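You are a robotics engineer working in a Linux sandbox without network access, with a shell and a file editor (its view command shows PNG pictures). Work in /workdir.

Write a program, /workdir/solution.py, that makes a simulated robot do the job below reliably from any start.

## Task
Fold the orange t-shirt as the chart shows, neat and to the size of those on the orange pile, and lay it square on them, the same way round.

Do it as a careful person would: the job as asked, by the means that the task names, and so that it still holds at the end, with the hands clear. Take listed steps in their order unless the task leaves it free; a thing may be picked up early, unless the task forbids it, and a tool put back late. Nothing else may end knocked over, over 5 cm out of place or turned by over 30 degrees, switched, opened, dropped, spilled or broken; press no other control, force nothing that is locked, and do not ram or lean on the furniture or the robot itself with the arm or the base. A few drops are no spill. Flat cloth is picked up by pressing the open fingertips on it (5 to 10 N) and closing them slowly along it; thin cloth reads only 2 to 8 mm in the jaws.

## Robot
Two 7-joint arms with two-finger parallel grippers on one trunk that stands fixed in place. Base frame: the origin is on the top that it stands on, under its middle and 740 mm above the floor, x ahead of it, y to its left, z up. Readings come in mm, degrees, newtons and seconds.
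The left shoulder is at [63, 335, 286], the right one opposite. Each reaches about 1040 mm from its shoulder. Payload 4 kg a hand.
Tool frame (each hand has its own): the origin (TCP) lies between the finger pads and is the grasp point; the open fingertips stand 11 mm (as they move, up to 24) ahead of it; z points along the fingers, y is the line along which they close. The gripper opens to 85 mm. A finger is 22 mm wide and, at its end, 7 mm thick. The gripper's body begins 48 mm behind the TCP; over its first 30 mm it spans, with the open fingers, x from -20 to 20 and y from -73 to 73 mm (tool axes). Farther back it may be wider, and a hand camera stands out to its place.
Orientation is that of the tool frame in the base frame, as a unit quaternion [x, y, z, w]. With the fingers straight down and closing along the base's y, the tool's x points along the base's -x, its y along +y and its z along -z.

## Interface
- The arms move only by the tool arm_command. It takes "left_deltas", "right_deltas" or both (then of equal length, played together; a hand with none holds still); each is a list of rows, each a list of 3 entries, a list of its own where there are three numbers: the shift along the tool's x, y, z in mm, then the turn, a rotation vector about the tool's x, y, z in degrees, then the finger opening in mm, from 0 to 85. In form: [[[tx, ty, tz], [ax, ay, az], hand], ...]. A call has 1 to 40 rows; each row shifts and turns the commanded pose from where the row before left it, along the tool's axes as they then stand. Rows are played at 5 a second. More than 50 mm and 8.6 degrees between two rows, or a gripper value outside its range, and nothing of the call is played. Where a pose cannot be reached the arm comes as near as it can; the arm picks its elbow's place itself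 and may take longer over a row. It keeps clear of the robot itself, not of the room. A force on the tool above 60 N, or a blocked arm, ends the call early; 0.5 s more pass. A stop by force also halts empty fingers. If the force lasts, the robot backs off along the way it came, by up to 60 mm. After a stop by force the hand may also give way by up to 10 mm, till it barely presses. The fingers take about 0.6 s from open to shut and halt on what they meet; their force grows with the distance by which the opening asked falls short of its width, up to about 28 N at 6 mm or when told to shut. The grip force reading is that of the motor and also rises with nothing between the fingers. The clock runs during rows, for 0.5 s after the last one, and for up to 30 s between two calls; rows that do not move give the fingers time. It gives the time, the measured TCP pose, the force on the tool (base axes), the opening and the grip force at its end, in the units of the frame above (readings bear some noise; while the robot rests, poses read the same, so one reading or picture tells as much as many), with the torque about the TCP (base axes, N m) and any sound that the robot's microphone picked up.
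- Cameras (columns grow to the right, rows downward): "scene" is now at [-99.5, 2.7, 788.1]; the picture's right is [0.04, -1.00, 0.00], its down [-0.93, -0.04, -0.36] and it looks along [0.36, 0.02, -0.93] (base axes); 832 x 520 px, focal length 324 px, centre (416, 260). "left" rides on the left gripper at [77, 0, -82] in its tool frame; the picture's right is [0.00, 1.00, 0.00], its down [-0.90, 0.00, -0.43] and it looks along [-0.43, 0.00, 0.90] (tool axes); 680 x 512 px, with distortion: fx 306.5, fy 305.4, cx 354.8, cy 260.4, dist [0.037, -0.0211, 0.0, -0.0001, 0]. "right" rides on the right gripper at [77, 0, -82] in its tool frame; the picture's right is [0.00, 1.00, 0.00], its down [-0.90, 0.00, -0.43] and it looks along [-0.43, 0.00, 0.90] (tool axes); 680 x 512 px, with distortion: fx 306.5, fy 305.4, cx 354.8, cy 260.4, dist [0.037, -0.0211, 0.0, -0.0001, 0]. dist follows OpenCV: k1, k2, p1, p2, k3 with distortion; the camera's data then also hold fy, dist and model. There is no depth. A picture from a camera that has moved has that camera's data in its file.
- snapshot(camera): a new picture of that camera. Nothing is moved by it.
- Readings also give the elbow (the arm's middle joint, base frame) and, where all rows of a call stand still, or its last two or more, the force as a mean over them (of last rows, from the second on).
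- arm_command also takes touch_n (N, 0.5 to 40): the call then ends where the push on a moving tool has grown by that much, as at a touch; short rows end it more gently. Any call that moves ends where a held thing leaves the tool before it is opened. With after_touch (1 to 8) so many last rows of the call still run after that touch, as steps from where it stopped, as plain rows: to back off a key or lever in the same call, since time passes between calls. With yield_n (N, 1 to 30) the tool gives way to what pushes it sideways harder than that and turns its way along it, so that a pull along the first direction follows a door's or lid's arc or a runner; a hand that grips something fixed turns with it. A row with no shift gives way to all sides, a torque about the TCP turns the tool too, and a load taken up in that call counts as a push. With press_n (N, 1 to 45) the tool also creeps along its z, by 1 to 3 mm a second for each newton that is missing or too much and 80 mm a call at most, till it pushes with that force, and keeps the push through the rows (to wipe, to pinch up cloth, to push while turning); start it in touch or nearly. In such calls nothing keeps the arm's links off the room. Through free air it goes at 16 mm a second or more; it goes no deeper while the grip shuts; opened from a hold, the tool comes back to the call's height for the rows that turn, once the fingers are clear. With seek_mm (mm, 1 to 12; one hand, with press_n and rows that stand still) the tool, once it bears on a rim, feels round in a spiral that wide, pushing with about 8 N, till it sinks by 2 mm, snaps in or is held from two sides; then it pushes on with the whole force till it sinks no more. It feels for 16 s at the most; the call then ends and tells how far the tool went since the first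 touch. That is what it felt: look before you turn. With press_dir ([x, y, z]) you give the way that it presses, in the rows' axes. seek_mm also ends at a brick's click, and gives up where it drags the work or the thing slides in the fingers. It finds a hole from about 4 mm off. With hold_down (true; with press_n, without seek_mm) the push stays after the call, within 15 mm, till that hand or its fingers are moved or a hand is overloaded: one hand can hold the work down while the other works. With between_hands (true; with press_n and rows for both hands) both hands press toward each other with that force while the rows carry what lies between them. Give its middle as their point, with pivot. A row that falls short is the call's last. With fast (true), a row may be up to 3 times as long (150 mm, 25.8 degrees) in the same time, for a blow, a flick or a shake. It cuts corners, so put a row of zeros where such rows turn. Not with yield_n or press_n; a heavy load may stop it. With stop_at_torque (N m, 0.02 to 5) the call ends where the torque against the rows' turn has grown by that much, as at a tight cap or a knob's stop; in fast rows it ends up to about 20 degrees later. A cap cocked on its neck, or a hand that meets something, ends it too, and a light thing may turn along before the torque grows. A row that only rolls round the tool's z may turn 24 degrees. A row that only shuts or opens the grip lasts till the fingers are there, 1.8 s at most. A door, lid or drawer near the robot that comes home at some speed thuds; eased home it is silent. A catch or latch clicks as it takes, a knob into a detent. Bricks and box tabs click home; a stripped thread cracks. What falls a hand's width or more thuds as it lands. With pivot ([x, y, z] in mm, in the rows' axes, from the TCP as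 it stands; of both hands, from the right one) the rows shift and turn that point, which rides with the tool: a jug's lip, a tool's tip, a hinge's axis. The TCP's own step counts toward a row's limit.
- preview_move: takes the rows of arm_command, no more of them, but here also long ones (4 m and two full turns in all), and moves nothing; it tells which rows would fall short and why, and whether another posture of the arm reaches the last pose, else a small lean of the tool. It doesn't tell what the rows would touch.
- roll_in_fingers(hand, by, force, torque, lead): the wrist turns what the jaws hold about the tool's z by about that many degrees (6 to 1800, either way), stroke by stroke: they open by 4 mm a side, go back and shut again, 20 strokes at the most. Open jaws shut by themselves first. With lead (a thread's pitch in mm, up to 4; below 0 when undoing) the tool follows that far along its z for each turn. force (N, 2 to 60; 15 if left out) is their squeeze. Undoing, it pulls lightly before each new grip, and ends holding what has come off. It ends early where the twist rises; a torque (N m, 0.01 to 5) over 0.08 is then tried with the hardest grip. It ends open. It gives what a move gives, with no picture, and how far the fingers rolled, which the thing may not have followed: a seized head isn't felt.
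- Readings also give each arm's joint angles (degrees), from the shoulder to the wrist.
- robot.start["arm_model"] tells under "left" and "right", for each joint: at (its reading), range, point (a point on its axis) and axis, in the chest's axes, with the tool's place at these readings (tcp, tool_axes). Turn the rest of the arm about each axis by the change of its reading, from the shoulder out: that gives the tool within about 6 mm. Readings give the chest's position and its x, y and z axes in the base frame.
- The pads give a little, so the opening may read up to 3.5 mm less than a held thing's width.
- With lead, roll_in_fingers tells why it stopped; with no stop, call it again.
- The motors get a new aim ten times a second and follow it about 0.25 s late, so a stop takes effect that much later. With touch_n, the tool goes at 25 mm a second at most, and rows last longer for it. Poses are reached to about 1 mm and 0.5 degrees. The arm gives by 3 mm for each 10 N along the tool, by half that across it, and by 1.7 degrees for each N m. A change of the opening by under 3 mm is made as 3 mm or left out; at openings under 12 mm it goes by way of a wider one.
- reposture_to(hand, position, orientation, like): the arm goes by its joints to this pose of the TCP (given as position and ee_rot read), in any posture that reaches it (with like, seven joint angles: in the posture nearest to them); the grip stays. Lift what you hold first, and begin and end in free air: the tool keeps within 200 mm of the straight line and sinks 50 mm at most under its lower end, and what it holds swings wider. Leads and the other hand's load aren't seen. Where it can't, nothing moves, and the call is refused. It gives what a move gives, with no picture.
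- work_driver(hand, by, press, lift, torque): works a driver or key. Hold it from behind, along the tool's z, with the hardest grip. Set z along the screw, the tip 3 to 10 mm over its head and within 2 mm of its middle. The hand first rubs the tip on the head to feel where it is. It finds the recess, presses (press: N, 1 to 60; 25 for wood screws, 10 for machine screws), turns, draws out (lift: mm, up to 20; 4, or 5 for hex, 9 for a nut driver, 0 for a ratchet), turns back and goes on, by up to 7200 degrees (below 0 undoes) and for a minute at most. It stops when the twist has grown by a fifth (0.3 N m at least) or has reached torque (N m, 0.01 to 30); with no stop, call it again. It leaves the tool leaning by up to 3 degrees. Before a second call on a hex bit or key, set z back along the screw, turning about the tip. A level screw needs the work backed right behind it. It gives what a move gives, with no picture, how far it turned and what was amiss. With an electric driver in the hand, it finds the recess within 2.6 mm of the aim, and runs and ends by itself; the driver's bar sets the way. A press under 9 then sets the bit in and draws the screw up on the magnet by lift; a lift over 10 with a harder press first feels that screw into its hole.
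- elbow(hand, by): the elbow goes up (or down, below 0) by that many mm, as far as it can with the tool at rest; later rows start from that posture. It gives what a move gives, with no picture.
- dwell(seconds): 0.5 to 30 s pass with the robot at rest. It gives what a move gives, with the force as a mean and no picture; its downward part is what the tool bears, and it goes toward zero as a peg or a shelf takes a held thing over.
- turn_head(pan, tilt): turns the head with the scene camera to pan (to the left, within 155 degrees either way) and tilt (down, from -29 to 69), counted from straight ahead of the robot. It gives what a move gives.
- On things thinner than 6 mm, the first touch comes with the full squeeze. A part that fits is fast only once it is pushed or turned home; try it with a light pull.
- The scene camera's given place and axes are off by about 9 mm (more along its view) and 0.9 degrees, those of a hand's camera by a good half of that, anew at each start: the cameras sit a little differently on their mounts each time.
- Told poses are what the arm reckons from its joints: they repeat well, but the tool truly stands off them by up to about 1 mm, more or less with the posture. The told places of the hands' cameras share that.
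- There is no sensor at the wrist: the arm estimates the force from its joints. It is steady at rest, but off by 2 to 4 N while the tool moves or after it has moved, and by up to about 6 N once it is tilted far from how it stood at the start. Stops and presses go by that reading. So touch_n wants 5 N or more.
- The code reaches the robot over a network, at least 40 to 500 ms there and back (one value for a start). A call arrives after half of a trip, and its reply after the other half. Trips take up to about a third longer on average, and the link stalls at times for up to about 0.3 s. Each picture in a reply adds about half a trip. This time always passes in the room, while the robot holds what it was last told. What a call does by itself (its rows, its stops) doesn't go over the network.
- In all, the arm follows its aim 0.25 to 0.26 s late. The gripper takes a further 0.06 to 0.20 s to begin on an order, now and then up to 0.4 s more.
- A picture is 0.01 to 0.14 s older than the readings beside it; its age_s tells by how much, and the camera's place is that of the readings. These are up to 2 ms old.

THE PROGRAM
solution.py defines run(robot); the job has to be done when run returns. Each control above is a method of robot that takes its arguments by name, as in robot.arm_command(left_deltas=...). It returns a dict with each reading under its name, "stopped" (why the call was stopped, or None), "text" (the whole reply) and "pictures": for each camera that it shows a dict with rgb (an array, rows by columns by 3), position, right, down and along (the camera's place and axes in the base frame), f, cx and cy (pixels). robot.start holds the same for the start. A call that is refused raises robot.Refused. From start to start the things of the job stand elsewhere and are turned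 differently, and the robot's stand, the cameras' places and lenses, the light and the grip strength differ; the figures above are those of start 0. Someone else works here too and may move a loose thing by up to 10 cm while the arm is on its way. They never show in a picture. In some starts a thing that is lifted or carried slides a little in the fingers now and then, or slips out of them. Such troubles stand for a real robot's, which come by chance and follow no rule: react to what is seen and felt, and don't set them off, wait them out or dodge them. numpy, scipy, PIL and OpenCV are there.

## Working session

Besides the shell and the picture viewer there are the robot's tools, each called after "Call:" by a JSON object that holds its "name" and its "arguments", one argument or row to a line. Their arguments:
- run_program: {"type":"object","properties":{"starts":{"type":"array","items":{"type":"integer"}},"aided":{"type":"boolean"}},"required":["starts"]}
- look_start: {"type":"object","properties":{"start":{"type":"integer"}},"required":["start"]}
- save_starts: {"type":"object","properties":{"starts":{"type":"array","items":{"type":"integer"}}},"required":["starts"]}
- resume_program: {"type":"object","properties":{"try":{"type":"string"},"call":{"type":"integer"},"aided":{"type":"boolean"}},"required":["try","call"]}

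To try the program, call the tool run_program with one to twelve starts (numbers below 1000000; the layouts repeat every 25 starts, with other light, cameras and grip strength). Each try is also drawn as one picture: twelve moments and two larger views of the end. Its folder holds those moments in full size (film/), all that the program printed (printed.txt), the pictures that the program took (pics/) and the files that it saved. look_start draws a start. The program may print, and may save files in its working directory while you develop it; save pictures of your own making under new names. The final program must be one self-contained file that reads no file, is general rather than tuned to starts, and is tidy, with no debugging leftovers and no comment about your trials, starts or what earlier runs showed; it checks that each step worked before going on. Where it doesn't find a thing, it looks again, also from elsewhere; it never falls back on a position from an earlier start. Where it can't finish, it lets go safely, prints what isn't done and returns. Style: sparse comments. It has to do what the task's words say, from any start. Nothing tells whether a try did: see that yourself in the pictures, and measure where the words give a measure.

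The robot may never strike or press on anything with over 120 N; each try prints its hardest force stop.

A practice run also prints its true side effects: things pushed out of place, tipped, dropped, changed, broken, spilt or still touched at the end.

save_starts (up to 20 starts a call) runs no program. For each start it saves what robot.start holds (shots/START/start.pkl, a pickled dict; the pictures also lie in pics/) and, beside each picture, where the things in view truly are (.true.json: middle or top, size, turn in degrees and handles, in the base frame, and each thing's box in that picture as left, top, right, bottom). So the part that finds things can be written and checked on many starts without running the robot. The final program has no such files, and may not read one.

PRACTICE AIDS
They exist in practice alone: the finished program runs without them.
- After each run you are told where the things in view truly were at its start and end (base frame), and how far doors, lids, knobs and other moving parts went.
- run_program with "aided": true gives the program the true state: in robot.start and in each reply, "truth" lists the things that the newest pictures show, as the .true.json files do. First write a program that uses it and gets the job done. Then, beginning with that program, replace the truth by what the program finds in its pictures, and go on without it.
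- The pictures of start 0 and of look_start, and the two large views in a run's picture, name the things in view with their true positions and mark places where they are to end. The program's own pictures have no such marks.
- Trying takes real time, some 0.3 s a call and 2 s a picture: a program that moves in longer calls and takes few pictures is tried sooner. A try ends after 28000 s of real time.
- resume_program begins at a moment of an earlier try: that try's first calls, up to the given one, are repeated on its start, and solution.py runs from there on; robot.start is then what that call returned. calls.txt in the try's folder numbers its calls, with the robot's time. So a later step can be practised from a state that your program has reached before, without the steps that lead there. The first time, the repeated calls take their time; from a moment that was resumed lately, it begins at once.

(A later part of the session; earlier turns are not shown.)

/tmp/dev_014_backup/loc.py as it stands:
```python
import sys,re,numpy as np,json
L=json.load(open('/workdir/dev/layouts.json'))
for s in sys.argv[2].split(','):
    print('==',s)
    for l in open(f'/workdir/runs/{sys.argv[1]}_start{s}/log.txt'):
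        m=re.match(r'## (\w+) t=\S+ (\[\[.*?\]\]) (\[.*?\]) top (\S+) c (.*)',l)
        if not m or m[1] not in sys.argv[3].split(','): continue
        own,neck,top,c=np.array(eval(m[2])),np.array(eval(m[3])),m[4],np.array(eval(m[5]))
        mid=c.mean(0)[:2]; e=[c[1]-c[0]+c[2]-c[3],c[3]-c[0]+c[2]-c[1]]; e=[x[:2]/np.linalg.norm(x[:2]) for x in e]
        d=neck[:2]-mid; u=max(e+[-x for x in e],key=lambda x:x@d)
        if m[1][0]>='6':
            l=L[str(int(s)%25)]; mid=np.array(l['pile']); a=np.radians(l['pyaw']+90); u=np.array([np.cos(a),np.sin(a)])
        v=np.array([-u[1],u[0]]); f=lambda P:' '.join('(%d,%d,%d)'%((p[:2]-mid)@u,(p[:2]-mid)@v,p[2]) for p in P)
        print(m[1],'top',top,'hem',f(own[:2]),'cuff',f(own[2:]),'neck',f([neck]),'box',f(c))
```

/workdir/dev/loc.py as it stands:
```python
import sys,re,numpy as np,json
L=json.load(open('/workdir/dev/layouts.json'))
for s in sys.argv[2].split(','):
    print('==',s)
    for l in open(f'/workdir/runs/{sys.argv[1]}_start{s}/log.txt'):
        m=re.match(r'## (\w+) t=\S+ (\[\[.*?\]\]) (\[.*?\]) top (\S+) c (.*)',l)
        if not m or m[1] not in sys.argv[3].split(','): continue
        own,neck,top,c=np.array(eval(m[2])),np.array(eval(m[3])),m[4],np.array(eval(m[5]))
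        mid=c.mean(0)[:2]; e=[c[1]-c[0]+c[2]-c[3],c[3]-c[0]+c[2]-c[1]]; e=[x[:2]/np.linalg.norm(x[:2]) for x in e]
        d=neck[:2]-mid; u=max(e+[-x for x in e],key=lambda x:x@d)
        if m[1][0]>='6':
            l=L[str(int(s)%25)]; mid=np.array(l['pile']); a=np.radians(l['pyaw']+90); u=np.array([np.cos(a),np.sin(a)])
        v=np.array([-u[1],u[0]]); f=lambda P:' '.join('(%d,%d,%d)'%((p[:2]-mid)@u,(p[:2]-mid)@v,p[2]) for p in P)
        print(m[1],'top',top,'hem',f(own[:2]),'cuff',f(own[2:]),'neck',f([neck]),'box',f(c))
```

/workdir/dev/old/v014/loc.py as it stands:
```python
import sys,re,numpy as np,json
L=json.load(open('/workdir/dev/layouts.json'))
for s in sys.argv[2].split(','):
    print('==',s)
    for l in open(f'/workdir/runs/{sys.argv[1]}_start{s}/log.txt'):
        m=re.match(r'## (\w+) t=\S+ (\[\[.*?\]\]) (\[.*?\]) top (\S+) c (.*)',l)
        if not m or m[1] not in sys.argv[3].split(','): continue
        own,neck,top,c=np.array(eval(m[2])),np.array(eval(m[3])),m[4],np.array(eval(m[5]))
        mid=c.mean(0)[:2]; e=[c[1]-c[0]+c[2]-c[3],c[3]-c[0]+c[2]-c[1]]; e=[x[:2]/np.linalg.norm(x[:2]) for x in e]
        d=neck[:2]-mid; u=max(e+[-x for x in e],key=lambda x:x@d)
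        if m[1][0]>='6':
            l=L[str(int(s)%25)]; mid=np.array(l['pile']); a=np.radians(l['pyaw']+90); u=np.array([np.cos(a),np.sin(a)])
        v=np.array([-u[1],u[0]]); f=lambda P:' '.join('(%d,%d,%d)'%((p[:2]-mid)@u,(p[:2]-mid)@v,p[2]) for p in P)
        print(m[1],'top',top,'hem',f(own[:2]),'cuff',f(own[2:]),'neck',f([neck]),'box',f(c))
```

Call:
{"name": "run_program", "arguments": {
  "starts": [0,1,2,4,6,7,8,9,13,16,17,20],
  "aided": true
}}

```text
start 0: the program ran to its end; ended at 249 s after 88 calls; force stops 0; side effects: race tee on the floor; picture: runs/017_start0/film.png
truly, at the start (base frame, mm): orange t-shirt middle [66.0, -145.0, 23.0], its own corners (two of the hem, then the upper outer ends) [[191.0, 34.0, 2.0], [239.0, -290.0, 2.0], [-18.0, -210.0, 1.0], [-43.0, -130.0, 1.0]], the middle of its top edge [12.0, -184.0, 34.0], 38% lying open; folded orange t-shirt middle [114.0, -535.0, 31.0], turned 108.0 degrees; folded orange t-shirt middle [116.0, -544.0, 10.0], turned 105.0 degrees
truly, at the end (base frame, mm): orange t-shirt middle [411.0, -4.0, -724.0], its own corners (two of the hem, then the upper outer ends) [[601.0, 225.0, -733.0], [450.0, 164.0, -734.0], [362.0, -174.0, -739.0], [414.0, -116.0, -709.0]], the middle of its top edge [298.0, -51.0, -738.0], 36% lying open; folded orange t-shirt middle [114.0, -535.0, 31.0], turned 108.0 degrees; folded orange t-shirt middle [116.0, -544.0, 10.0], turned 105.0 degrees
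Not done: the shirt is not to be seen

start 1: the program ran to its end; ended at 336 s after 129 calls; force stops 0; side effects: none; picture: runs/017_start1/film.png
truly, at the start (base frame, mm): orange t-shirt middle [284.0, -190.0, 23.0], its own corners (two of the hem, then the upper outer ends) [[253.0, 26.0, 2.0], [509.0, -178.0, 2.0], [267.0, -296.0, 1.0], [194.0, -254.0, 1.0]], the middle of its top edge [271.0, -256.0, 34.0], 38% lying open; folded orange t-shirt middle [573.0, -408.0, 31.0], turned 156.0 degrees; folded orange t-shirt middle [579.0, -411.0, 10.0], turned 153.0 degrees; folding chart middle [47.0, -558.0, 133.0], turned 138.0 degrees
truly, at the end (base frame, mm): orange t-shirt middle [569.0, -366.0, 56.0], its own corners (two of the hem, then the upper outer ends) [[584.0, -516.0, 54.0], [491.0, -476.0, 61.0], [526.0, -387.0, 53.0], [559.0, -399.0, 48.0]], the middle of its top edge [477.0, -354.0, 61.0], 31% lying open; folded orange t-shirt middle [573.0, -408.0, 31.0], turned 156.0 degrees; folded orange t-shirt middle [579.0, -411.0, 10.0], turned 153.0 degrees; folding chart middle [47.0, -558.0, 133.0], turned 138.0 degrees

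start 2: the program ran to its end; ended at 340 s after 136 calls; force stops 0; side effects: none; picture: runs/017_start2/film.png
truly, at the start (base frame, mm): orange t-shirt middle [177.0, -177.0, 23.0], its own corners (two of the hem, then the upper outer ends) [[353.0, -46.0, 2.0], [296.0, -369.0, 2.0], [77.0, -212.0, 1.0], [79.0, -128.0, 1.0]], the middle of its top edge [113.0, -197.0, 35.0], 37% lying open; folded orange t-shirt middle [225.0, -543.0, 31.0], turned 103.0 degrees; folded orange t-shirt middle [225.0, -553.0, 10.0], turned 100.0 degrees
truly, at the end (base frame, mm): orange t-shirt middle [227.0, -539.0, 54.0], its own corners (two of the hem, then the upper outer ends) [[146.0, -601.0, 51.0], [89.0, -518.0, 57.0], [177.0, -480.0, 53.0], [233.0, -575.0, 46.0]], the middle of its top edge [128.0, -564.0, 48.0], 29% lying open; folded orange t-shirt middle [225.0, -543.0, 31.0], turned 103.0 degrees; folded orange t-shirt middle [225.0, -553.0, 10.0], turned 100.0 degrees

start 4: the program ran to its end; ended at 352 s after 136 calls; force stops 0; side effects: none; picture: runs/017_start4/film.png
truly, at the start (base frame, mm): orange t-shirt middle [153.0, -183.0, 23.0], its own corners (two of the hem, then the upper outer ends) [[317.0, -39.0, 2.0], [286.0, -365.0, 2.0], [55.0, -226.0, 1.0], [50.0, -142.0, 1.0]], the middle of its top edge [90.0, -208.0, 35.0], 38% lying open; folded orange t-shirt middle [148.0, -612.0, 31.0], turned 115.0 degrees; folded orange t-shirt middle [151.0, -615.0, 10.0], turned 112.0 degrees
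truly, at the end (base frame, mm): orange t-shirt middle [177.0, -556.0, 42.0], its own corners (two of the hem, then the upper outer ends) [[98.0, -694.0, 54.0], [20.0, -613.0, 60.0], [101.0, -559.0, 51.0], [377.0, -469.0, 5.0]], the middle of its top edge [112.0, -480.0, 41.0], 42% lying open; folded orange t-shirt middle [147.0, -612.0, 31.0], turned 115.0 degrees; folded orange t-shirt middle [150.0, -615.0, 10.0], turned 112.0 degrees

start 6: the program ran to its end; ended at 258 s after 91 calls; force stops 0; side effects: race tee on the floor; picture: runs/017_start6/film.png
truly, at the start (base frame, mm): orange t-shirt middle [180.0, -122.0, 23.0], its own corners (two of the hem, then the upper outer ends) [[208.0, 95.0, 2.0], [401.0, -171.0, 2.0], [135.0, -219.0, 1.0], [77.0, -159.0, 1.0]], the middle of its top edge [150.0, -182.0, 35.0], 38% lying open; folded orange t-shirt middle [439.0, -375.0, 31.0], turned 134.0 degrees; folded orange t-shirt middle [442.0, -374.0, 10.0], turned 131.0 degrees
truly, at the end (base frame, mm): orange t-shirt middle [358.0, 156.0, -723.0], its own corners (two of the hem, then the upper outer ends) [[522.0, 214.0, -738.0], [641.0, 126.0, -738.0], [277.0, 107.0, -692.0], [241.0, 272.0, -738.0]], the middle of its top edge [239.0, 70.0, -738.0], 40% lying open; folded orange t-shirt middle [439.0, -375.0, 31.0], turned 134.0 degrees; folded orange t-shirt middle [442.0, -374.0, 10.0], turned 131.0 degrees
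Not done: the shirt is not to be seen

start 7: the program ran to its end; ended at 311 s after 104 calls; force stops 0; side effects: none; picture: runs/017_start7/film.png
truly, at the start (base frame, mm): orange t-shirt middle [116.0, -187.0, 23.0], its own corners (two of the hem, then the upper outer ends) [[260.0, -23.0, 2.0], [272.0, -350.0, 2.0], [25.0, -243.0, 1.0], [9.0, -161.0, 1.0]], the middle of its top edge [58.0, -221.0, 35.0], 38% lying open; folded orange t-shirt middle [210.0, -549.0, 31.0], turned 69.0 degrees; folded orange t-shirt middle [211.0, -555.0, 10.0], turned 67.0 degrees
truly, at the end (base frame, mm): orange t-shirt middle [359.0, 108.0, -10.0], its own corners (two of the hem, then the upper outer ends) [[204.0, 140.0, 20.0], [311.0, 18.0, 21.0], [437.0, 76.0, -21.0], [445.0, 188.0, -148.0]], the middle of its top edge [434.0, -34.0, -30.0], 28% lying open; folded orange t-shirt middle [210.0, -549.0, 31.0], turned 69.0 degrees; folded orange t-shirt middle [211.0, -555.0, 10.0], turned 67.0 degrees
Not done: the cloth slipped from the fingers

start 8: the program ran to its end; ended at 309 s after 123 calls; force stops 0; side effects: none; picture: runs/017_start8/film.png
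truly, at the start (base frame, mm): orange t-shirt middle [333.0, -274.0, 23.0], its own corners (two of the hem, then the upper outer ends) [[307.0, -57.0, 2.0], [559.0, -266.0, 2.0], [314.0, -379.0, 1.0], [242.0, -335.0, 1.0]], the middle of its top edge [319.0, -339.0, 35.0], 38% lying open; folded orange t-shirt middle [589.0, -475.0, 31.0], turned 134.0 degrees; folded orange t-shirt middle [592.0, -475.0, 10.0], turned 131.0 degrees; folding chart middle [161.0, -632.0, 133.0], turned 144.0 degrees
truly, at the end (base frame, mm): orange t-shirt middle [588.0, -416.0, 43.0], its own corners (two of the hem, then the upper outer ends) [[563.0, -587.0, 52.0], [491.0, -453.0, 64.0], [544.0, -443.0, 51.0], [728.0, -298.0, 2.0]], the middle of its top edge [517.0, -350.0, 12.0], 39% lying open; folding chart middle [161.0, -632.0, 133.0], turned 144.0 degrees; folded orange t-shirt middle [580.0, -487.0, 31.0], turned 133.0 degrees; folded orange t-shirt middle [590.0, -477.0, 10.0], turned 132.0 degrees

start 9: the program ran to its end; ended at 232 s after 90 calls; force stops 0; side effects: race tee on the floor; picture: runs/017_start9/film.png
truly, at the start (base frame, mm): orange t-shirt middle [82.0, -166.0, 23.0], its own corners (two of the hem, then the upper outer ends) [[221.0, 3.0, 2.0], [243.0, -324.0, 2.0], [-7.0, -224.0, 1.0], [-25.0, -142.0, 1.0]], the middle of its top edge [25.0, -201.0, 35.0], 38% lying open; folded orange t-shirt middle [149.0, -533.0, 31.0], turned 78.0 degrees; folded orange t-shirt middle [151.0, -532.0, 10.0], turned 76.0 degrees
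truly, at the end (base frame, mm): orange t-shirt middle [399.0, 60.0, -718.0], its own corners (two of the hem, then the upper outer ends) [[524.0, -29.0, -738.0], [637.0, -78.0, -737.0], [319.0, 61.0, -668.0], [254.0, 183.0, -739.0]], the middle of its top edge [312.0, 50.0, -738.0], 30% lying open; folded orange t-shirt middle [149.0, -533.0, 31.0], turned 78.0 degrees; folded orange t-shirt middle [151.0, -532.0, 10.0], turned 76.0 degrees
Not done: the shirt is not to be seen

start 13: the program ran to its end; ended at 323 s after 105 calls; force stops 0; side effects: none; picture: runs/017_start13/film.png
truly, at the start (base frame, mm): orange t-shirt middle [163.0, -154.0, 23.0], its own corners (two of the hem, then the upper outer ends) [[293.0, 21.0, 2.0], [332.0, -305.0, 2.0], [77.0, -217.0, 1.0], [55.0, -136.0, 1.0]], the middle of its top edge [108.0, -192.0, 35.0], 38% lying open; folded orange t-shirt middle [215.0, -557.0, 31.0], turned 109.0 degrees; folded orange t-shirt middle [217.0, -565.0, 10.0], turned 106.0 degrees
truly, at the end (base frame, mm): orange t-shirt middle [357.0, -55.0, -11.0], its own corners (two of the hem, then the upper outer ends) [[155.0, -272.0, 2.0], [204.0, -53.0, 22.0], [462.0, -98.0, -143.0], [441.0, -13.0, -30.0]], the middle of its top edge [438.0, 84.0, -27.0], 35% lying open; folded orange t-shirt middle [215.0, -557.0, 31.0], turned 109.0 degrees; folded orange t-shirt middle [217.0, -565.0, 10.0], turned 106.0 degrees
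Not done: the cloth slipped from the fingers

start 16: the program ran to its end; ended at 188 s after 76 calls; force stops 0; side effects: race tee on the floor; picture: runs/017_start16/film.png
truly, at the start (base frame, mm): orange t-shirt middle [154.0, -105.0, 23.0], its own corners (two of the hem, then the upper outer ends) [[233.0, 99.0, 2.0], [356.0, -205.0, 2.0], [87.0, -188.0, 1.0], [44.0, -116.0, 1.0]], the middle of its top edge [110.0, -156.0, 35.0], 38% lying open; folded orange t-shirt middle [498.0, -345.0, 31.0], turned 137.0 degrees; folded orange t-shirt middle [503.0, -346.0, 10.0], turned 135.0 degrees
truly, at the end (base frame, mm): orange t-shirt middle [528.0, 17.0, -725.0], its own corners (two of the hem, then the upper outer ends) [[587.0, 301.0, -738.0], [476.0, 136.0, -738.0], [456.0, -100.0, -739.0], [603.0, -70.0, -736.0]], the middle of its top edge [464.0, -64.0, -730.0], 35% lying open; folded orange t-shirt middle [498.0, -345.0, 31.0], turned 137.0 degrees; folded orange t-shirt middle [503.0, -346.0, 10.0], turned 135.0 degrees
Not done: the shirt is not to be seen

start 17: the program ran to its end; ended at 330 s after 118 calls; force stops 0; side effects: none; picture: runs/017_start17/film.png
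truly, at the start (base frame, mm): orange t-shirt middle [309.0, -244.0, 23.0], its own corners (two of the hem, then the upper outer ends) [[245.0, -35.0, 2.0], [530.0, -197.0, 2.0], [309.0, -351.0, 1.0], [230.0, -321.0, 1.0]], the middle of its top edge [307.0, -311.0, 35.0], 38% lying open; folding chart middle [197.0, -613.0, 133.0], turned 133.0 degrees; folded orange t-shirt middle [623.0, -531.0, 31.0], turned 141.0 degrees; folded orange t-shirt middle [628.0, -536.0, 10.0], turned 138.0 degrees
truly, at the end (base frame, mm): orange t-shirt middle [619.0, -473.0, 45.0], its own corners (two of the hem, then the upper outer ends) [[607.0, -626.0, 67.0], [524.0, -590.0, 64.0], [536.0, -486.0, 51.0], [705.0, -320.0, 1.0]], the middle of its top edge [530.0, -438.0, 47.0], 38% lying open; folding chart middle [197.0, -613.0, 133.0], turned 133.0 degrees; folded orange t-shirt middle [614.0, -547.0, 31.0], turned 145.0 degrees; folded orange t-shirt middle [625.0, -542.0, 10.0], turned 140.0 degrees

start 20: the program ran to its end; ended at 245 s after 89 calls; force stops 0; side effects: race tee on the floor; picture: runs/017_start20/film.png
truly, at the start (base frame, mm): orange t-shirt middle [61.0, -161.0, 23.0], its own corners (two of the hem, then the upper outer ends) [[209.0, 0.0, 2.0], [213.0, -328.0, 2.0], [-31.0, -215.0, 1.0], [-45.0, -132.0, 1.0]], the middle of its top edge [2.0, -193.0, 35.0], 38% lying open; folded orange t-shirt middle [124.0, -547.0, 31.0], turned 94.0 degrees; folded orange t-shirt middle [124.0, -553.0, 10.0], turned 91.0 degrees
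truly, at the end (base frame, mm): orange t-shirt middle [397.0, 0.0, -725.0], its own corners (two of the hem, then the upper outer ends) [[606.0, 210.0, -727.0], [503.0, 121.0, -738.0], [410.0, -177.0, -738.0], [381.0, -107.0, -710.0]], the middle of its top edge [312.0, -36.0, -737.0], 33% lying open; folded orange t-shirt middle [124.0, -547.0, 31.0], turned 94.0 degrees; folded orange t-shirt middle [124.0, -553.0, 10.0], turned 91.0 degrees
Not done: the shirt is not to be seen
```

```bash
cd /workdir && python3 dev/grid.py 017 0,6,7,9,13,16,20 flat,drag,half,strip 0.62 1 && for s in 0 16; do echo == $s; grep -v '^##' runs/017_start$s/log.txt | cut -c1-190 | awk '/^plan/{p=1} p' | head -60; done
```

```text
== 0
plan 1 [210,70] 100 [150,40] 100 120.0 1 1277 BEST
take 860 {'left': '[189,10,4,188,0,0]', 'right': '[222,-267,7,188,-16,-2]'}
t=87.0 r=367  | l [188,11,54,188,0,0] e1/1 F[1,1,-1] w39.6 | r [221,-268,57,188,-16,-2] e1/0 F[0,0,1] w40.4
t=88.1 r=373  | l [189,9,6,188,0,0] e1/0 F[2,0,-1] w39.6 | r [222,-267,8,188,-16,-2] e1/0 F[1,2,3] w40.4
t=96.5 r=510  | l [189,8,4,189,0,0] e1/0 F[2,-1,6] w2.8 | r [221,-267,6,189,-16,-3] e1/1 F[0,0,8] w4.4
t=103.5 r=603  | l [472,280,488,121,7,0] e3/0 F[-2,-3,0] w2.4 | r [185,115,489,121,-5,11] e5/0 F[4,2,0] w4.8
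t=109.3 r=669  | l [412,-122,13,100,0,0] e3/0 F[-2,0,0] w2.4 | r [80,-167,15,100,-5,-13] e2/0 F[4,3,3] w5.2
t=110.7 r=683  | l [415,-119,12,100,0,0] e4/0 F[1,0,-1] w36.4 | r [79,-168,14,100,-5,-14] e2/1 F[2,2,3] w36.0
t=113.3 r=705  | l [397,146,254,147,0,0] e3/1 F[0,1,-1] w36.4 | r [213,-306,254,125,-3,-7] e1/1 F[1,0,1] w36.0
   elbow right [77,75] 1.0 [54,-18,23,126,12,78,-91]
t=117.3 r=734  | l [381,477,330,205,0,0] e2/0 F[1,1,0] w36.4 | r [380,-478,330,155,0,0] e0/0 F[0,0,2] w36.0
   elbow right [122,58] 1.4 [93,-11,110,94,10,83,-10]
side 1 True [257,-179] 102 [[20,163],[344,221]]
take 528 {'right': '[103,-202,8,282,5,-23]', 'left': '[-24,118,5,-78,-1,4]'}
t=131.4 r=831  | l [244,351,292,105,-3,5] e0/0 F[2,1,0] w36.4 | r [284,-382,292,199,2,-8] e1/0 F[2,0,2] w36.0
t=134.8 r=860  | l [113,217,209,6,-6,7] e1/0 F[1,1,-1] w36.4 | r [187,-286,208,243,3,-16] e1/0 F[1,2,1] w36.0
   elbow right [83,43] 1.5 [21,-13,-23,134,10,67,16]
t=139.3 r=899  | l [-24,118,54,-78,-1,4] e1/1 F[0,0,-1] w36.4 | r [103,-202,58,282,5,-24] e1/0 F[2,1,3] w36.0
   elbow left [101,81] 1.2 [81,24,-34,140,24,26,123]
   elbow right [115,58] 1.5 [71,27,-20,139,21,41,-8]
t=143.1 r=929  | l [-23,117,6,-78,-1,4] e0/0 F[1,0,0] w36.4 | r [103,-201,9,282,5,-24] e1/0 F[1,2,2] w36.0
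t=151.3 r=1013  | r [104,-202,7,282,5,-23] e2/0 F[2,2,8] w3.6 | l [-23,118,4,-78,0,4] e1/0 F[3,1,7] w5.6
t=154.0 r=1054  | l [148,154,17,-74,9,12] e3/0 F[1,1,0] w3.2 | r [177,-186,19,282,-22,-4] e2/0 F[0,1,2] w3.6
t=155.0 r=1066  | r [187,-183,19,282,-22,-4] e1/0 F[1,1,1] w26.4 | l [158,156,17,-74,9,12] e1/0 F[0,0,0] w26.4
t=156.2 r=1078  | l [197,163,17,-73,11,12] e1/0 F[1,0,-1] w26.4 | r [226,-175,18,282,-22,-4] e1/0 F[1,0,0] w26.4
t=160.8 r=1093  | l [283,313,268,62,8,7] e2/0 F[0,0,-1] w26.4 | r [300,-318,267,222,-11,-2] e2/0 F[2,1,2] w26.4
t=165.4 r=1098  | l [380,478,329,207,0,0] e1/0 F[2,1,-1] w26.4 | r [380,-479,329,155,0,0] e1/0 F[0,2,2] w26.4
drag [[50,108],[385,112]]
take 187 {'right': '[150,-162,9,282,2,-12]', 'left': '[73,186,11,102,-4,20]'}
t=170.2 r=1104  | l [217,325,266,152,-2,10] e2/0 F[2,2,0] w36.4 | r [258,-310,266,222,1,-6] e2/0 F[1,0,2] w36.4
   elbow right [64,63] 0.9 [-21,-15,-26,121,0,72,37]
t=173.7 r=1107  | l [71,186,61,102,-4,20] e2/0 F[0,0,-2] w36.4 | r [149,-162,59,282,2,-12] e1/0 F[1,2,3] w36.4
   elbow left [132,37] 2.0 [71,24,-13,139,5,38,-10]
   elbow right [127,73] 1.5 [48,23,-30,140,30,34,-2]
t=178.3 r=1115  | l [73,186,12,102,-4,20] e1/0 F[1,0,-1] w36.4 | r [150,-162,11,282,2,-12] e1/0 F[2,2,3] w36.4
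t=186.9 r=1217  | r [151,-162,7,282,2,-12] e2/0 F[2,2,8] w6.0 | l [73,188,8,102,-4,20] e3/0 F[0,2,10] w7.6
t=189.3 r=1252  | l [36,177,12,100,22,8] e3/0 F[2,0,-1] w6.4 | r [102,-172,12,280,27,-13] e2/0 F[2,0,2] w3.6
t=190.3 r=1262  | r [93,-174,12,280,27,-13] e0/0 F[3,1,1] w26.4 | l [27,176,12,100,22,8] e1/0 F[2,0,-2] w26.4
t=191.5 r=1271  | l [-12,168,12,100,23,8] e1/0 F[1,0,-1] w26.4 | r [53,-181,13,280,27,-13] e1/0 F[2,1,2] w26.4
t=193.7 r=1273  | l [109,243,204,130,10,16] e1/0 F[1,0,-3] w26.4 | r [155,-255,201,244,13,-13] e2/0 F[1,0,2] w26.4
t=196.6 r=1277  | l [242,364,292,168,4,10] e1/0 F[0,1,-2] w26.4 | r [266,-372,292,199,5,-8] e1/0 F[-1,3,2] w26.4
   elbow left [238,85] 2.3 [39,-22,18,122,18,80,-13]
   elbow right [181,33] 2.5 [13,-19,8,120,11,74,11]
t=203.9 r=1284  | l [380,478,330,205,-3,4] e1/0 F[2,0,-1] w26.4 | r [380,-479,330,155,-2,-1] e0/0 F[1,1,0] w26.4
side -1 True [203,-192] 100 [[20,-177],[386,109]]
take 49 {'right': '[366,-142,4,100,0,0]', 'left': '[18,177,7,90,0,16]'}
t=212.6 r=1296  | l [189,316,263,144,-3,12] e0/0 F[2,0,-1] w36.4 | r [373,-300,265,126,-1,-1] e1/0 F[1,2,2] w36.4
t=215.1 r=1299  | l [19,177,57,91,0,16] e1/0 F[0,0,-1] w36.4 | r [367,-141,54,101,0,0] e1/0 F[2,-2,2] w36.4
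   elbow left [123,70] 1.5 [78,25,-27,140,12,34,-26]
t=217.6 r=1305  | l [18,177,8,91,0,16] e1/0 F[1,0,-2] w36.4 | r [366,-142,5,101,0,0] e0/0 F[1,2,2] w36.4
t=226.6 r=1417  | r [366,-142,4,100,0,0] e1/1 F[-1,-1,6] w6.0 | l [20,178,7,91,0,16] e3/1 F[2,1,8] w3.6
t=230.3 r=1454  | l [261,220,200,91,11,10] e4/0 F[1,0,-3] w3.6 | r [315,-152,42,101,11,2] e3/1 F[2,-1,1] w3.2
t=233.5 r=1485  | l [495,263,19,90,22,4] e1/0 F[-1,-2,0] w3.6 | r [263,-161,20,101,10,-4] e1/0 F[2,2,3] w3.2
t=234.6 r=1500  | r [253,-162,20,101,10,-4] e0/0 F[3,0,0] w26.4 | l [485,262,20,90,22,4] e1/0 F[1,1,0] w26.4
t=235.8 r=1533  | l [445,254,20,90,22,4] e1/0 F[0,0,-1] w26.4 | r [215,-170,21,101,5,-9] e1/0 F[3,0,2] w26.4
t=238.4 r=1546  | l [414,360,254,145,11,2] e1/0 F[1,-1,-1] w26.4 | r [294,-315,266,127,3,-5] e1/0 F[0,1,0] w26.4
   elbow right [60,60] 0.9 [47,-13,29,120,12,70,-76]
t=241.6 r=1552  | l [381,479,329,205,0,0] e1/0 F[2,0,-2] w26.4 | r [380,-478,330,155,0,0] e1/0 F[0,1,2] w26.4
FAILED the shirt is not to be seen
t=248.5 r=1563  | l [380,478,329,205,0,0] e1/0 F[2,1,-1] w26.4 | r [380,-478,330,155,0,0] e0/0 F[1,0,0] w26.4
== 16
plan 1 [300,-20] 136 [240,-90] 136 120.0 4 1381 BEST
take 61 {'left': '[236,72,4,202,0,0]', 'right': '[341,-184,4,202,0,0]'}
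t=67.2 r=150  | l [235,72,53,202,0,0] e2/0 F[0,0,-2] w40.4 | r [341,-182,56,202,0,0] e3/1 F[1,0,1] w40.4
t=68.4 r=158  | l [237,73,5,202,0,0] e1/0 F[1,0,1] w40.4 | r [342,-185,5,202,0,0] e1/0 F[0,-1,0] w40.4
t=71.9 r=221  | l [237,71,3,202,1,0] e2/0 F[0,-2,6] w2.8 | r [342,-183,3,202,0,0] e2/0 F[-2,1,8] w2.8
t=77.4 r=324  | l [327,245,485,146,5,-2] e5/1 F[-3,-4,-1] w2.8 | r [138,-28,487,146,2,5] e3/1 F[4,3,-1] w2.8
t=82.4 r=383  | l [578,-53,14,136,0,0] e2/0 F[-4,-5,1] w2.8 | r [341,-296,13,136,0,0] e2/0 F[3,5,1] w2.8
t=84.4 r=412  | l [578,-53,14,136,0,0] e0/0 F[-1,0,0] w36.4 | r [341,-296,13,136,0,1] e0/0 F[0,0,0] w36.0
t=86.6 r=436  | l [497,165,239,164,1,0] e5/1 F[0,1,-1] w36.4 | r [355,-370,222,144,0,0] e2/1 F[-1,-1,0] w36.0
t=89.5 r=440  | l [382,477,333,205,0,0] e4/0 F[0,0,-1] w36.4 | r [379,-478,330,155,0,0] e1/0 F[0,0,-1] w36.0
side 1 True [488,-181] 136 [[20,168],[372,223]]
take 2 {'right': '[361,-282,4,136,0,0]', 'left': '[67,-71,5,136,-3,3]'}
t=95.7 r=450  | l [206,170,256,166,-2,2] e1/0 F[0,0,0] w36.4 | r [369,-369,236,144,0,0] e1/0 F[-1,-1,1] w36.0
t=97.9 r=453  | l [64,-70,55,135,-3,3] e3/1 F[0,0,-2] w36.4 | r [362,-281,53,136,0,0] e1/0 F[-1,-1,1] w36.0
   elbow left [146,5] 2.3 [87,33,0,110,-5,40,-38]
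t=101.9 r=474  | l [66,-72,6,136,-3,3] e1/0 F[1,0,0] w36.8 | r [360,-282,5,136,0,0] e0/0 F[-1,0,1] w36.0
t=105.5 r=534  | r [362,-281,3,135,0,0] e2/0 F[0,1,8] w3.2 | l [67,-72,5,135,-2,3] e2/0 F[0,1,7] w1.6
t=108.0 r=593  | l [193,59,16,136,-16,-16] e4/0 F[0,0,-1] w1.6 | r [419,-221,15,135,-16,-16] e5/0 F[-1,0,0] w3.2
t=109.0 r=607  | r [426,-213,15,135,-16,-16] e0/0 F[-2,-1,-1] w26.0 | l [200,66,16,136,-16,-16] e0/0 F[-1,-2,-1] w26.4
t=110.1 r=617  | l [228,95,16,136,-16,-16] e1/0 F[-1,0,-1] w26.4 | r [454,-185,15,135,-16,-16] e1/0 F[-2,-2,-1] w26.0
t=114.0 r=624  | l [378,478,330,205,0,0] e2/0 F[-1,-2,-2] w26.4 | r [381,-478,331,155,0,0] e2/0 F[0,1,-1] w26.0
drag [[50,120],[385,126]]
take 64 {'right': '[373,-227,7,136,0,0]', 'left': '[129,4,7,146,0,0]'}
t=118.7 r=632  | l [238,207,251,171,0,0] e2/1 F[-2,-1,0] w36.4 | r [377,-335,243,144,0,0] e2/0 F[-1,-1,-1] w36.0
t=120.8 r=635  | l [127,5,57,145,0,0] e3/1 F[1,-1,-1] w36.4 | r [373,-225,57,135,0,0] e1/0 F[0,-1,1] w36.0
   elbow left [116,58] 1.5 [62,27,-20,125,18,30,-62]
t=124.2 r=652  | l [129,3,8,145,0,0] e1/0 F[0,0,-1] w36.4 | r [374,-226,8,135,0,0] e1/1 F[-1,0,1] w36.0
t=132.2 r=773  | r [375,-225,5,135,1,0] e2/0 F[1,1,8] w6.8 | l [129,3,5,145,0,0] e1/1 F[-1,2,8] w6.4
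t=133.9 r=798  | l [65,-62,11,146,9,22] e3/0 F[2,0,1] w3.2 | r [309,-291,11,136,2,19] e3/0 F[0,1,1] w3.6
t=134.9 r=808  | r [301,-298,12,136,2,18] e1/0 F[0,0,0] w26.4 | l [58,-70,11,146,9,22] e1/0 F[0,2,1] w26.4
t=136.1 r=817  | l [31,-98,12,146,7,21] e1/0 F[1,0,2] w26.4 | r [275,-328,12,136,-2,20] e1/0 F[0,0,0] w26.4
t=137.8 r=833  | l [115,40,184,160,5,16] e1/0 F[0,1,-3] w26.4 | r [300,-364,173,140,-1,15] e1/0 F[-1,0,-1] w26.4
   elbow right [118,58] 1.6 [-72,11,-51,125,-7,55,-15]
t=141.9 r=863  | l [241,252,287,182,3,8] e1/0 F[2,-3,0] w26.4 | r [338,-418,268,148,-1,8] e1/0 F[-1,0,0] w26.4
t=143.8 r=879  | l [381,478,330,205,0,0] e1/0 F[0,-2,-2] w26.4 | r [380,-479,330,155,0,0] e1/0 F[0,1,0] w26.4
side -1 True [417,-253] 134 [[20,-175],[363,130]]
take 2 {'right': '[524,-121,4,134,0,0]', 'left': '[66,-87,4,134,0,0]'}
t=153.8 r=973  | l [196,146,245,163,0,0] e1/0 F[0,-2,1] w36.4 | r [464,-270,244,142,0,0] e1/0 F[-1,0,0] w36.4
t=156.2 r=994  | l [65,-86,55,134,0,0] e1/0 F[0,1,0] w36.4 | r [522,-121,53,135,0,0] e2/1 F[-1,0,2] w36.4
   elbow left [141,62] 1.6 [76,35,-19,110,18,38,-59]
t=159.6 r=1019  | l [65,-86,5,134,0,0] e1/0 F[1,0,0] w36.4 | r [524,-120,6,134,0,0] e1/0 F[0,0,1] w36.4
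t=167.9 r=1120  | r [524,-121,3,134,0,0] e1/0 F[-2,-1,8] w5.6 | l [66,-87,5,134,0,0] e2/0 F[4,2,8] w2.8
t=172.2 r=1214  | l [255,98,219,134,8,8] e3/0 F[0,-2,-2] w2.4 | r [487,-156,40,134,8,8] e4/0 F[-1,0,0] w2.4
t=175.6 r=1279  | l [442,279,19,134,15,15] e1/1 F[0,-2,1] w2.4 | r [450,-191,20,134,16,16] e1/0 F[0,1,2] w2.4
t=177.0 r=1310  | r [443,-199,19,134,16,16] e1/0 F[1,0,1] w26.4 | l [435,272,19,134,15,16] e1/1 F[0,0,-2] w26.4
t=178.2 r=1336  | l [406,244,19,134,15,15] e1/0 F[2,0,0] w26.4 | r [414,-227,19,134,16,16] e0/0 F[1,2,1] w26.4
t=181.2 r=1351  | l [379,480,329,205,0,0] e2/1 F[1,-1,0] w26.4 | r [378,-477,331,155,1,0] e2/1 F[0,1,-1] w26.4
   elbow right [75,43] 1.4 [-65,8,-46,92,6,82,-7]
FAILED the shirt is not to be seen
t=188.4 r=1361  | l [380,479,330,205,0,0] e1/0 F[0,-1,1] w26.4 | r [380,-478,331,155,0,0] e1/0 F[-1,0,0] w26.4
```

View /workdir/pics/t.png

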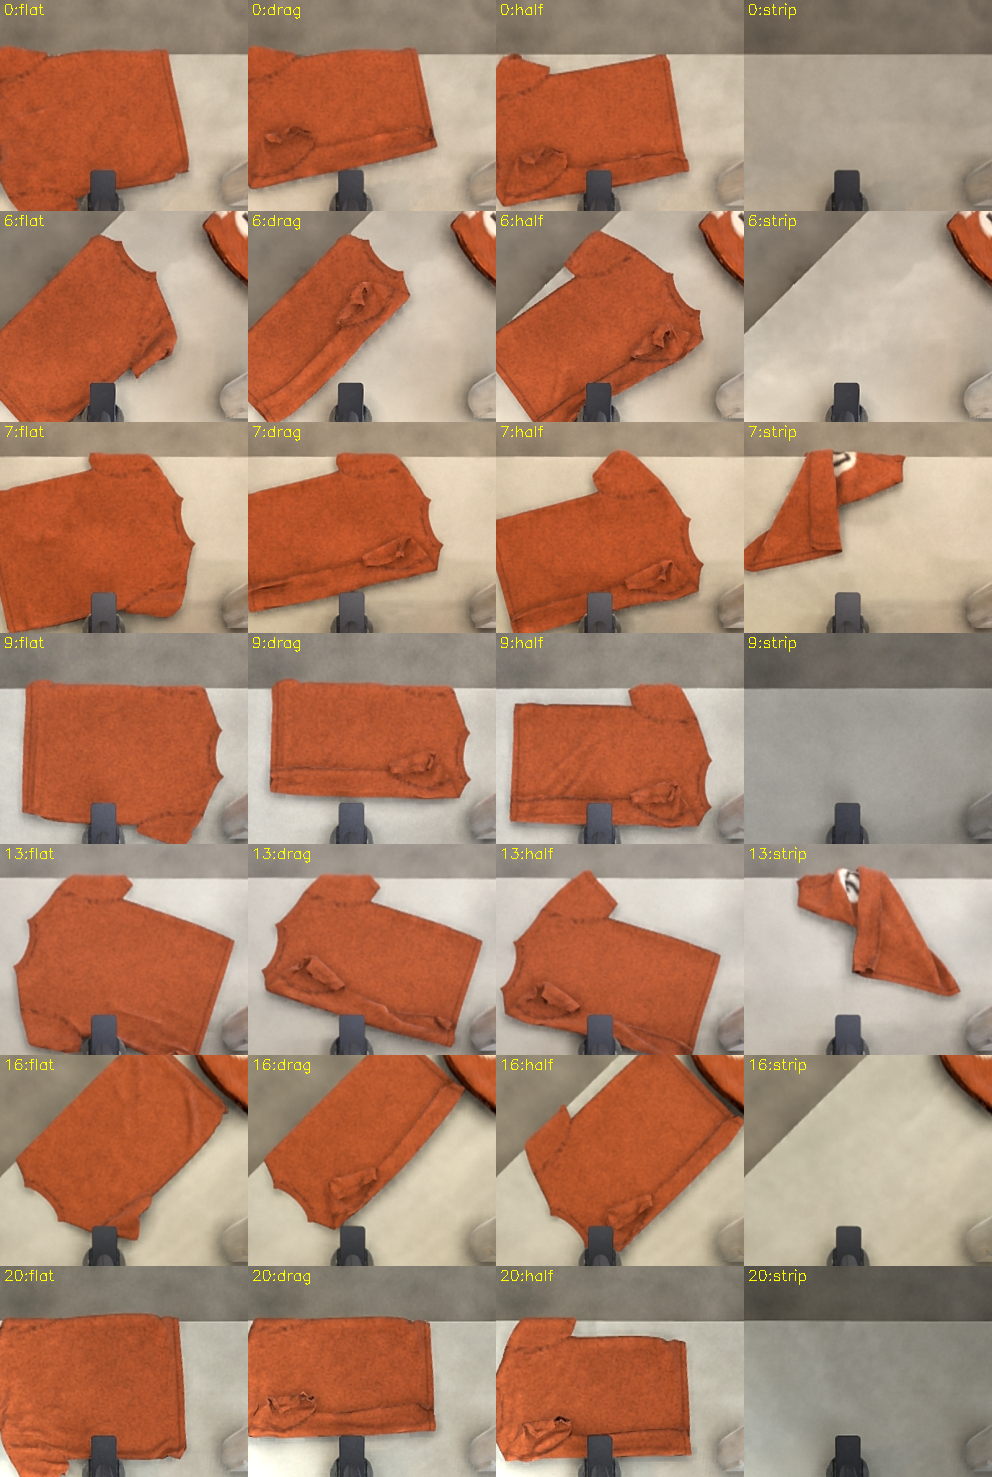

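```bash
cd /workdir && python3 dev/grid.py 017 1,2,4,8,17 half,strip,votes,pack,end,side 0.62 1 && for s in 1 2 4 8 17; do echo == $s; grep -E '^(plan|side|strip|shoulders|pile|pack|end|drag|FAIL|   plan strain|   !!)' runs/017_start$s/log.txt | cut -c1-250 ; done; python3 dev/loc.py 017 1,2,4,8,17 strip,pack,end
```

```text
== 1
plan 1 [280,-70] 136 [270,-170] 140 75.0 6 408 BEST
side 1 True [461,-254] 136 [[20,172],[387,244]]
drag [[50,119],[385,120]]
   plan strain 8 row 1/4 L ball/cap (6, 2) at [84,-164,10,142,8,7,341,-379,13,140,13,17]
side -1 True [456,-323] 140 [[20,-175],[381,-260]]
strip ['-105', '-113', '-115', '-116', '111', '112', '113', '118']
shoulders 75.0 [10,-5] 3
   plan strain 7 row 1/3 L roll at [200,-10,33,246,10,-15,111,-138,33,236,21,-9]
pile [573,-407] -115.2 [232,206]
pack [239,-128] 143 [246,231] [[110,-94],[100,92]]
   plan strain 9 row 17/17 pair (9, 16) at [122,-144,62,223,23,5,216,1,59,223,5,-11]
   !! [56,45,-17,46,30,78,-58] [6,31,9,66,-17,74,-10] [462,-235,283,168,21,-5,643,-247,282,165,9,12] ['left hand out of reach, approached as far as the arm can: row 4 (row 4: the arm would meet the other arm; short by 9.0 mm and 2.0 degrees)']
   !! [44,56,-62,40,69,91,-56] [4,37,9,55,-16,80,-20] [498,-233,283,160,22,-5,680,-271,283,156,9,11] ['left hand out of reach, approached as far as the arm can: row 2 (row 2: the arm would meet the other arm; short by 14.0 mm and 3.0 degrees)']
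end None
== 2
plan 1 [220,80] 100 [180,40] 100 165.0 5 712 BEST
side 1 True [280,-162] 103 [[20,175],[386,219]]
drag [[50,116],[385,113]]
side -1 True [222,-197] 99 [[20,-178],[382,-232]]
strip ['-104', '-108', '-108', '-111', '106', '108', '110', '107']
shoulders 165.0 [7,-11] 0
pile [225,-543] -168.4 [233,207]
pack [215,1] 99 [249,221] [[109,-87],[107,87]]
   plan strain 7 row 1/4 L ball/cap (8, 3) at [110,-466,56,92,-12,-17,140,-637,57,101,24,5]
end ('[5,0]', '[234,222]', '[0,-15]')
== 4
plan 1 [220,80] 100 [180,40] 100 165.0 2 882 BEST
side 1 True [259,-168] 103 [[20,169],[344,202]]
drag [[50,112],[385,112]]
side -1 True [219,-198] 97 [[20,-166],[382,-233]]
strip ['-106', '-114', '-116', '-118', '110', '114', '116', '119']
shoulders 165.0 [11,-4] 3
   plan strain 8 row 1/4 L near at [115,81,33,181,2,-4,271,115,34,191,3,-21]
pile [147,-611] -156.0 [230,204]
pack [202,0] 98 [250,236] [[106,-97],[101,97]]
end None
== 8
plan 1 [320,-130] 132 [270,-190] 136 120.0 22 444 BEST
side 1 True [485,-319] 133 [[20,168],[343,224]]
drag [[50,113],[385,118]]
side -1 True [444,-365] 134 [[20,-174],[354,-244]]
strip ['-108', '-111', '-115', '-121', '107', '111', '116', '119']
   plan strain 13 row 20/20 L far at [507,-299,64,236,-22,-33,394,-415,57,226,0,0]
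   plan strain 12 row 1/2 L far at [507,-298,37,236,-22,-33,394,-414,33,226,0,0]
shoulders 120.0 [16,6] 1
pile [587,-474] -136.7 [232,207]
pack [272,-182] 137 [243,235] [[116,-98],[105,94]]
end None
== 17
plan 1 [320,-130] 132 [270,-190] 136 120.0 19 591 BEST
side 1 True [488,-323] 132 [[20,174],[343,231]]
drag [[50,110],[385,121]]
side -1 True [448,-362] 135 [[20,-169],[381,-254]]
strip ['-102', '-110', '-112', '-116', '105', '109', '112', '118']
   plan strain 13 row 20/20 L far at [503,-304,65,236,-25,-36,398,-413,57,226,0,0]
   plan strain 13 row 1/3 L far at [504,-305,50,236,-25,-37,397,-413,40,226,0,0]
shoulders 120.0 [13,-2] 4
pile [622,-530] -130.3 [231,205]
pack [280,-177] 139 [243,227] [[111,-94],[100,87]]
end None
== 1
strip top 30.0 hem (-91,-141,13) (5,-168,18) cuff (-71,-514,11) (-105,-504,24) neck (-159,-594,3) box (-257,-561,3) (-35,-604,8) (60,-164,10) (-142,-109,4)
pack top 42.0 hem (-198,-514,14) (-89,-519,6) cuff (-64,-445,12) (-100,-436,22) neck (-151,-524,3) box (-249,-488,3) (-29,-536,6) (16,-330,20) (-206,-283,13)
end top 95.0 hem (94,53,54) (95,-47,61) cuff (0,-51,53) (-2,-16,48) neck (-10,-109,61) box (-120,-115,40) (99,-104,53) (112,102,53) (-140,65,78)
== 2
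strip top 35.0 hem (-138,-339,18) (-43,-343,20) cuff (-30,-725,19) (-134,-700,24) neck (-108,-804,2) box (-218,-787,6) (2,-791,4) (11,-339,13) (-191,-330,2)
pack top 46.0 hem (-167,-637,8) (-55,-641,6) cuff (-39,-564,17) (-140,-546,23) neck (-115,-644,2) box (-225,-627,7) (-4,-634,5) (2,-426,23) (-217,-426,6)
end top 79.0 hem (90,38,51) (126,-54,57) cuff (32,-72,53) (0,32,46) neck (99,-1,48) box (-97,-116,51) (133,-95,37) (113,92,59) (-117,96,70)
== 4
strip top 28.0 hem (-295,-330,21) (-184,-368,16) cuff (-286,-714,19) (-369,-682,26) neck (-386,-789,2) box (-489,-742,5) (-257,-803,7) (-141,-372,6) (-344,-309,2)
pack top 38.0 hem (-392,-620,7) (-274,-646,6) cuff (-248,-567,13) (-333,-532,24) neck (-350,-635,2) box (-452,-589,6) (-220,-650,6) (-162,-448,19) (-377,-387,29)
end top 80.0 hem (79,53,54) (116,-53,60) cuff (20,-67,51) (-267,-32,5) neck (-23,-134,41) box (-170,-124,5) (126,-99,36) (100,102,51) (-270,-17,9)
== 8
strip top 38.0 hem (-39,-183,10) (60,-190,22) cuff (99,-553,32) (16,-537,17) neck (27,-646,2) box (-85,-634,2) (148,-628,5) (122,-175,11) (-92,-179,5)
pack top 43.0 hem (-30,-546,6) (93,-514,5) cuff (96,-455,19) (17,-436,16) neck (28,-541,2) box (-68,-555,19) (148,-520,5) (128,-308,13) (-92,-330,19)
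end top 75.0 hem (96,62,52) (55,-83,64) cuff (10,-54,51) (-222,-30,2) neck (-35,-139,12) box (-104,-164,19) (126,-93,55) (118,103,52) (-226,-28,9)
== 17
strip top 41.0 hem (-66,-242,15) (10,-259,21) cuff (21,-610,11) (-78,-616,16) neck (-84,-702,2) box (-187,-684,4) (39,-697,10) (69,-251,14) (-133,-226,3)
pack top 43.0 hem (-112,-599,17) (-19,-585,6) cuff (25,-503,12) (-71,-510,15) neck (-75,-597,2) box (-177,-582,5) (45,-588,11) (46,-371,23) (-162,-377,20)
end top 78.0 hem (83,47,67) (108,-39,64) cuff (19,-95,51) (-215,-69,1) neck (-13,-130,47) box (-177,-117,4) (123,-101,45) (102,97,56) (-223,-39,7)
```

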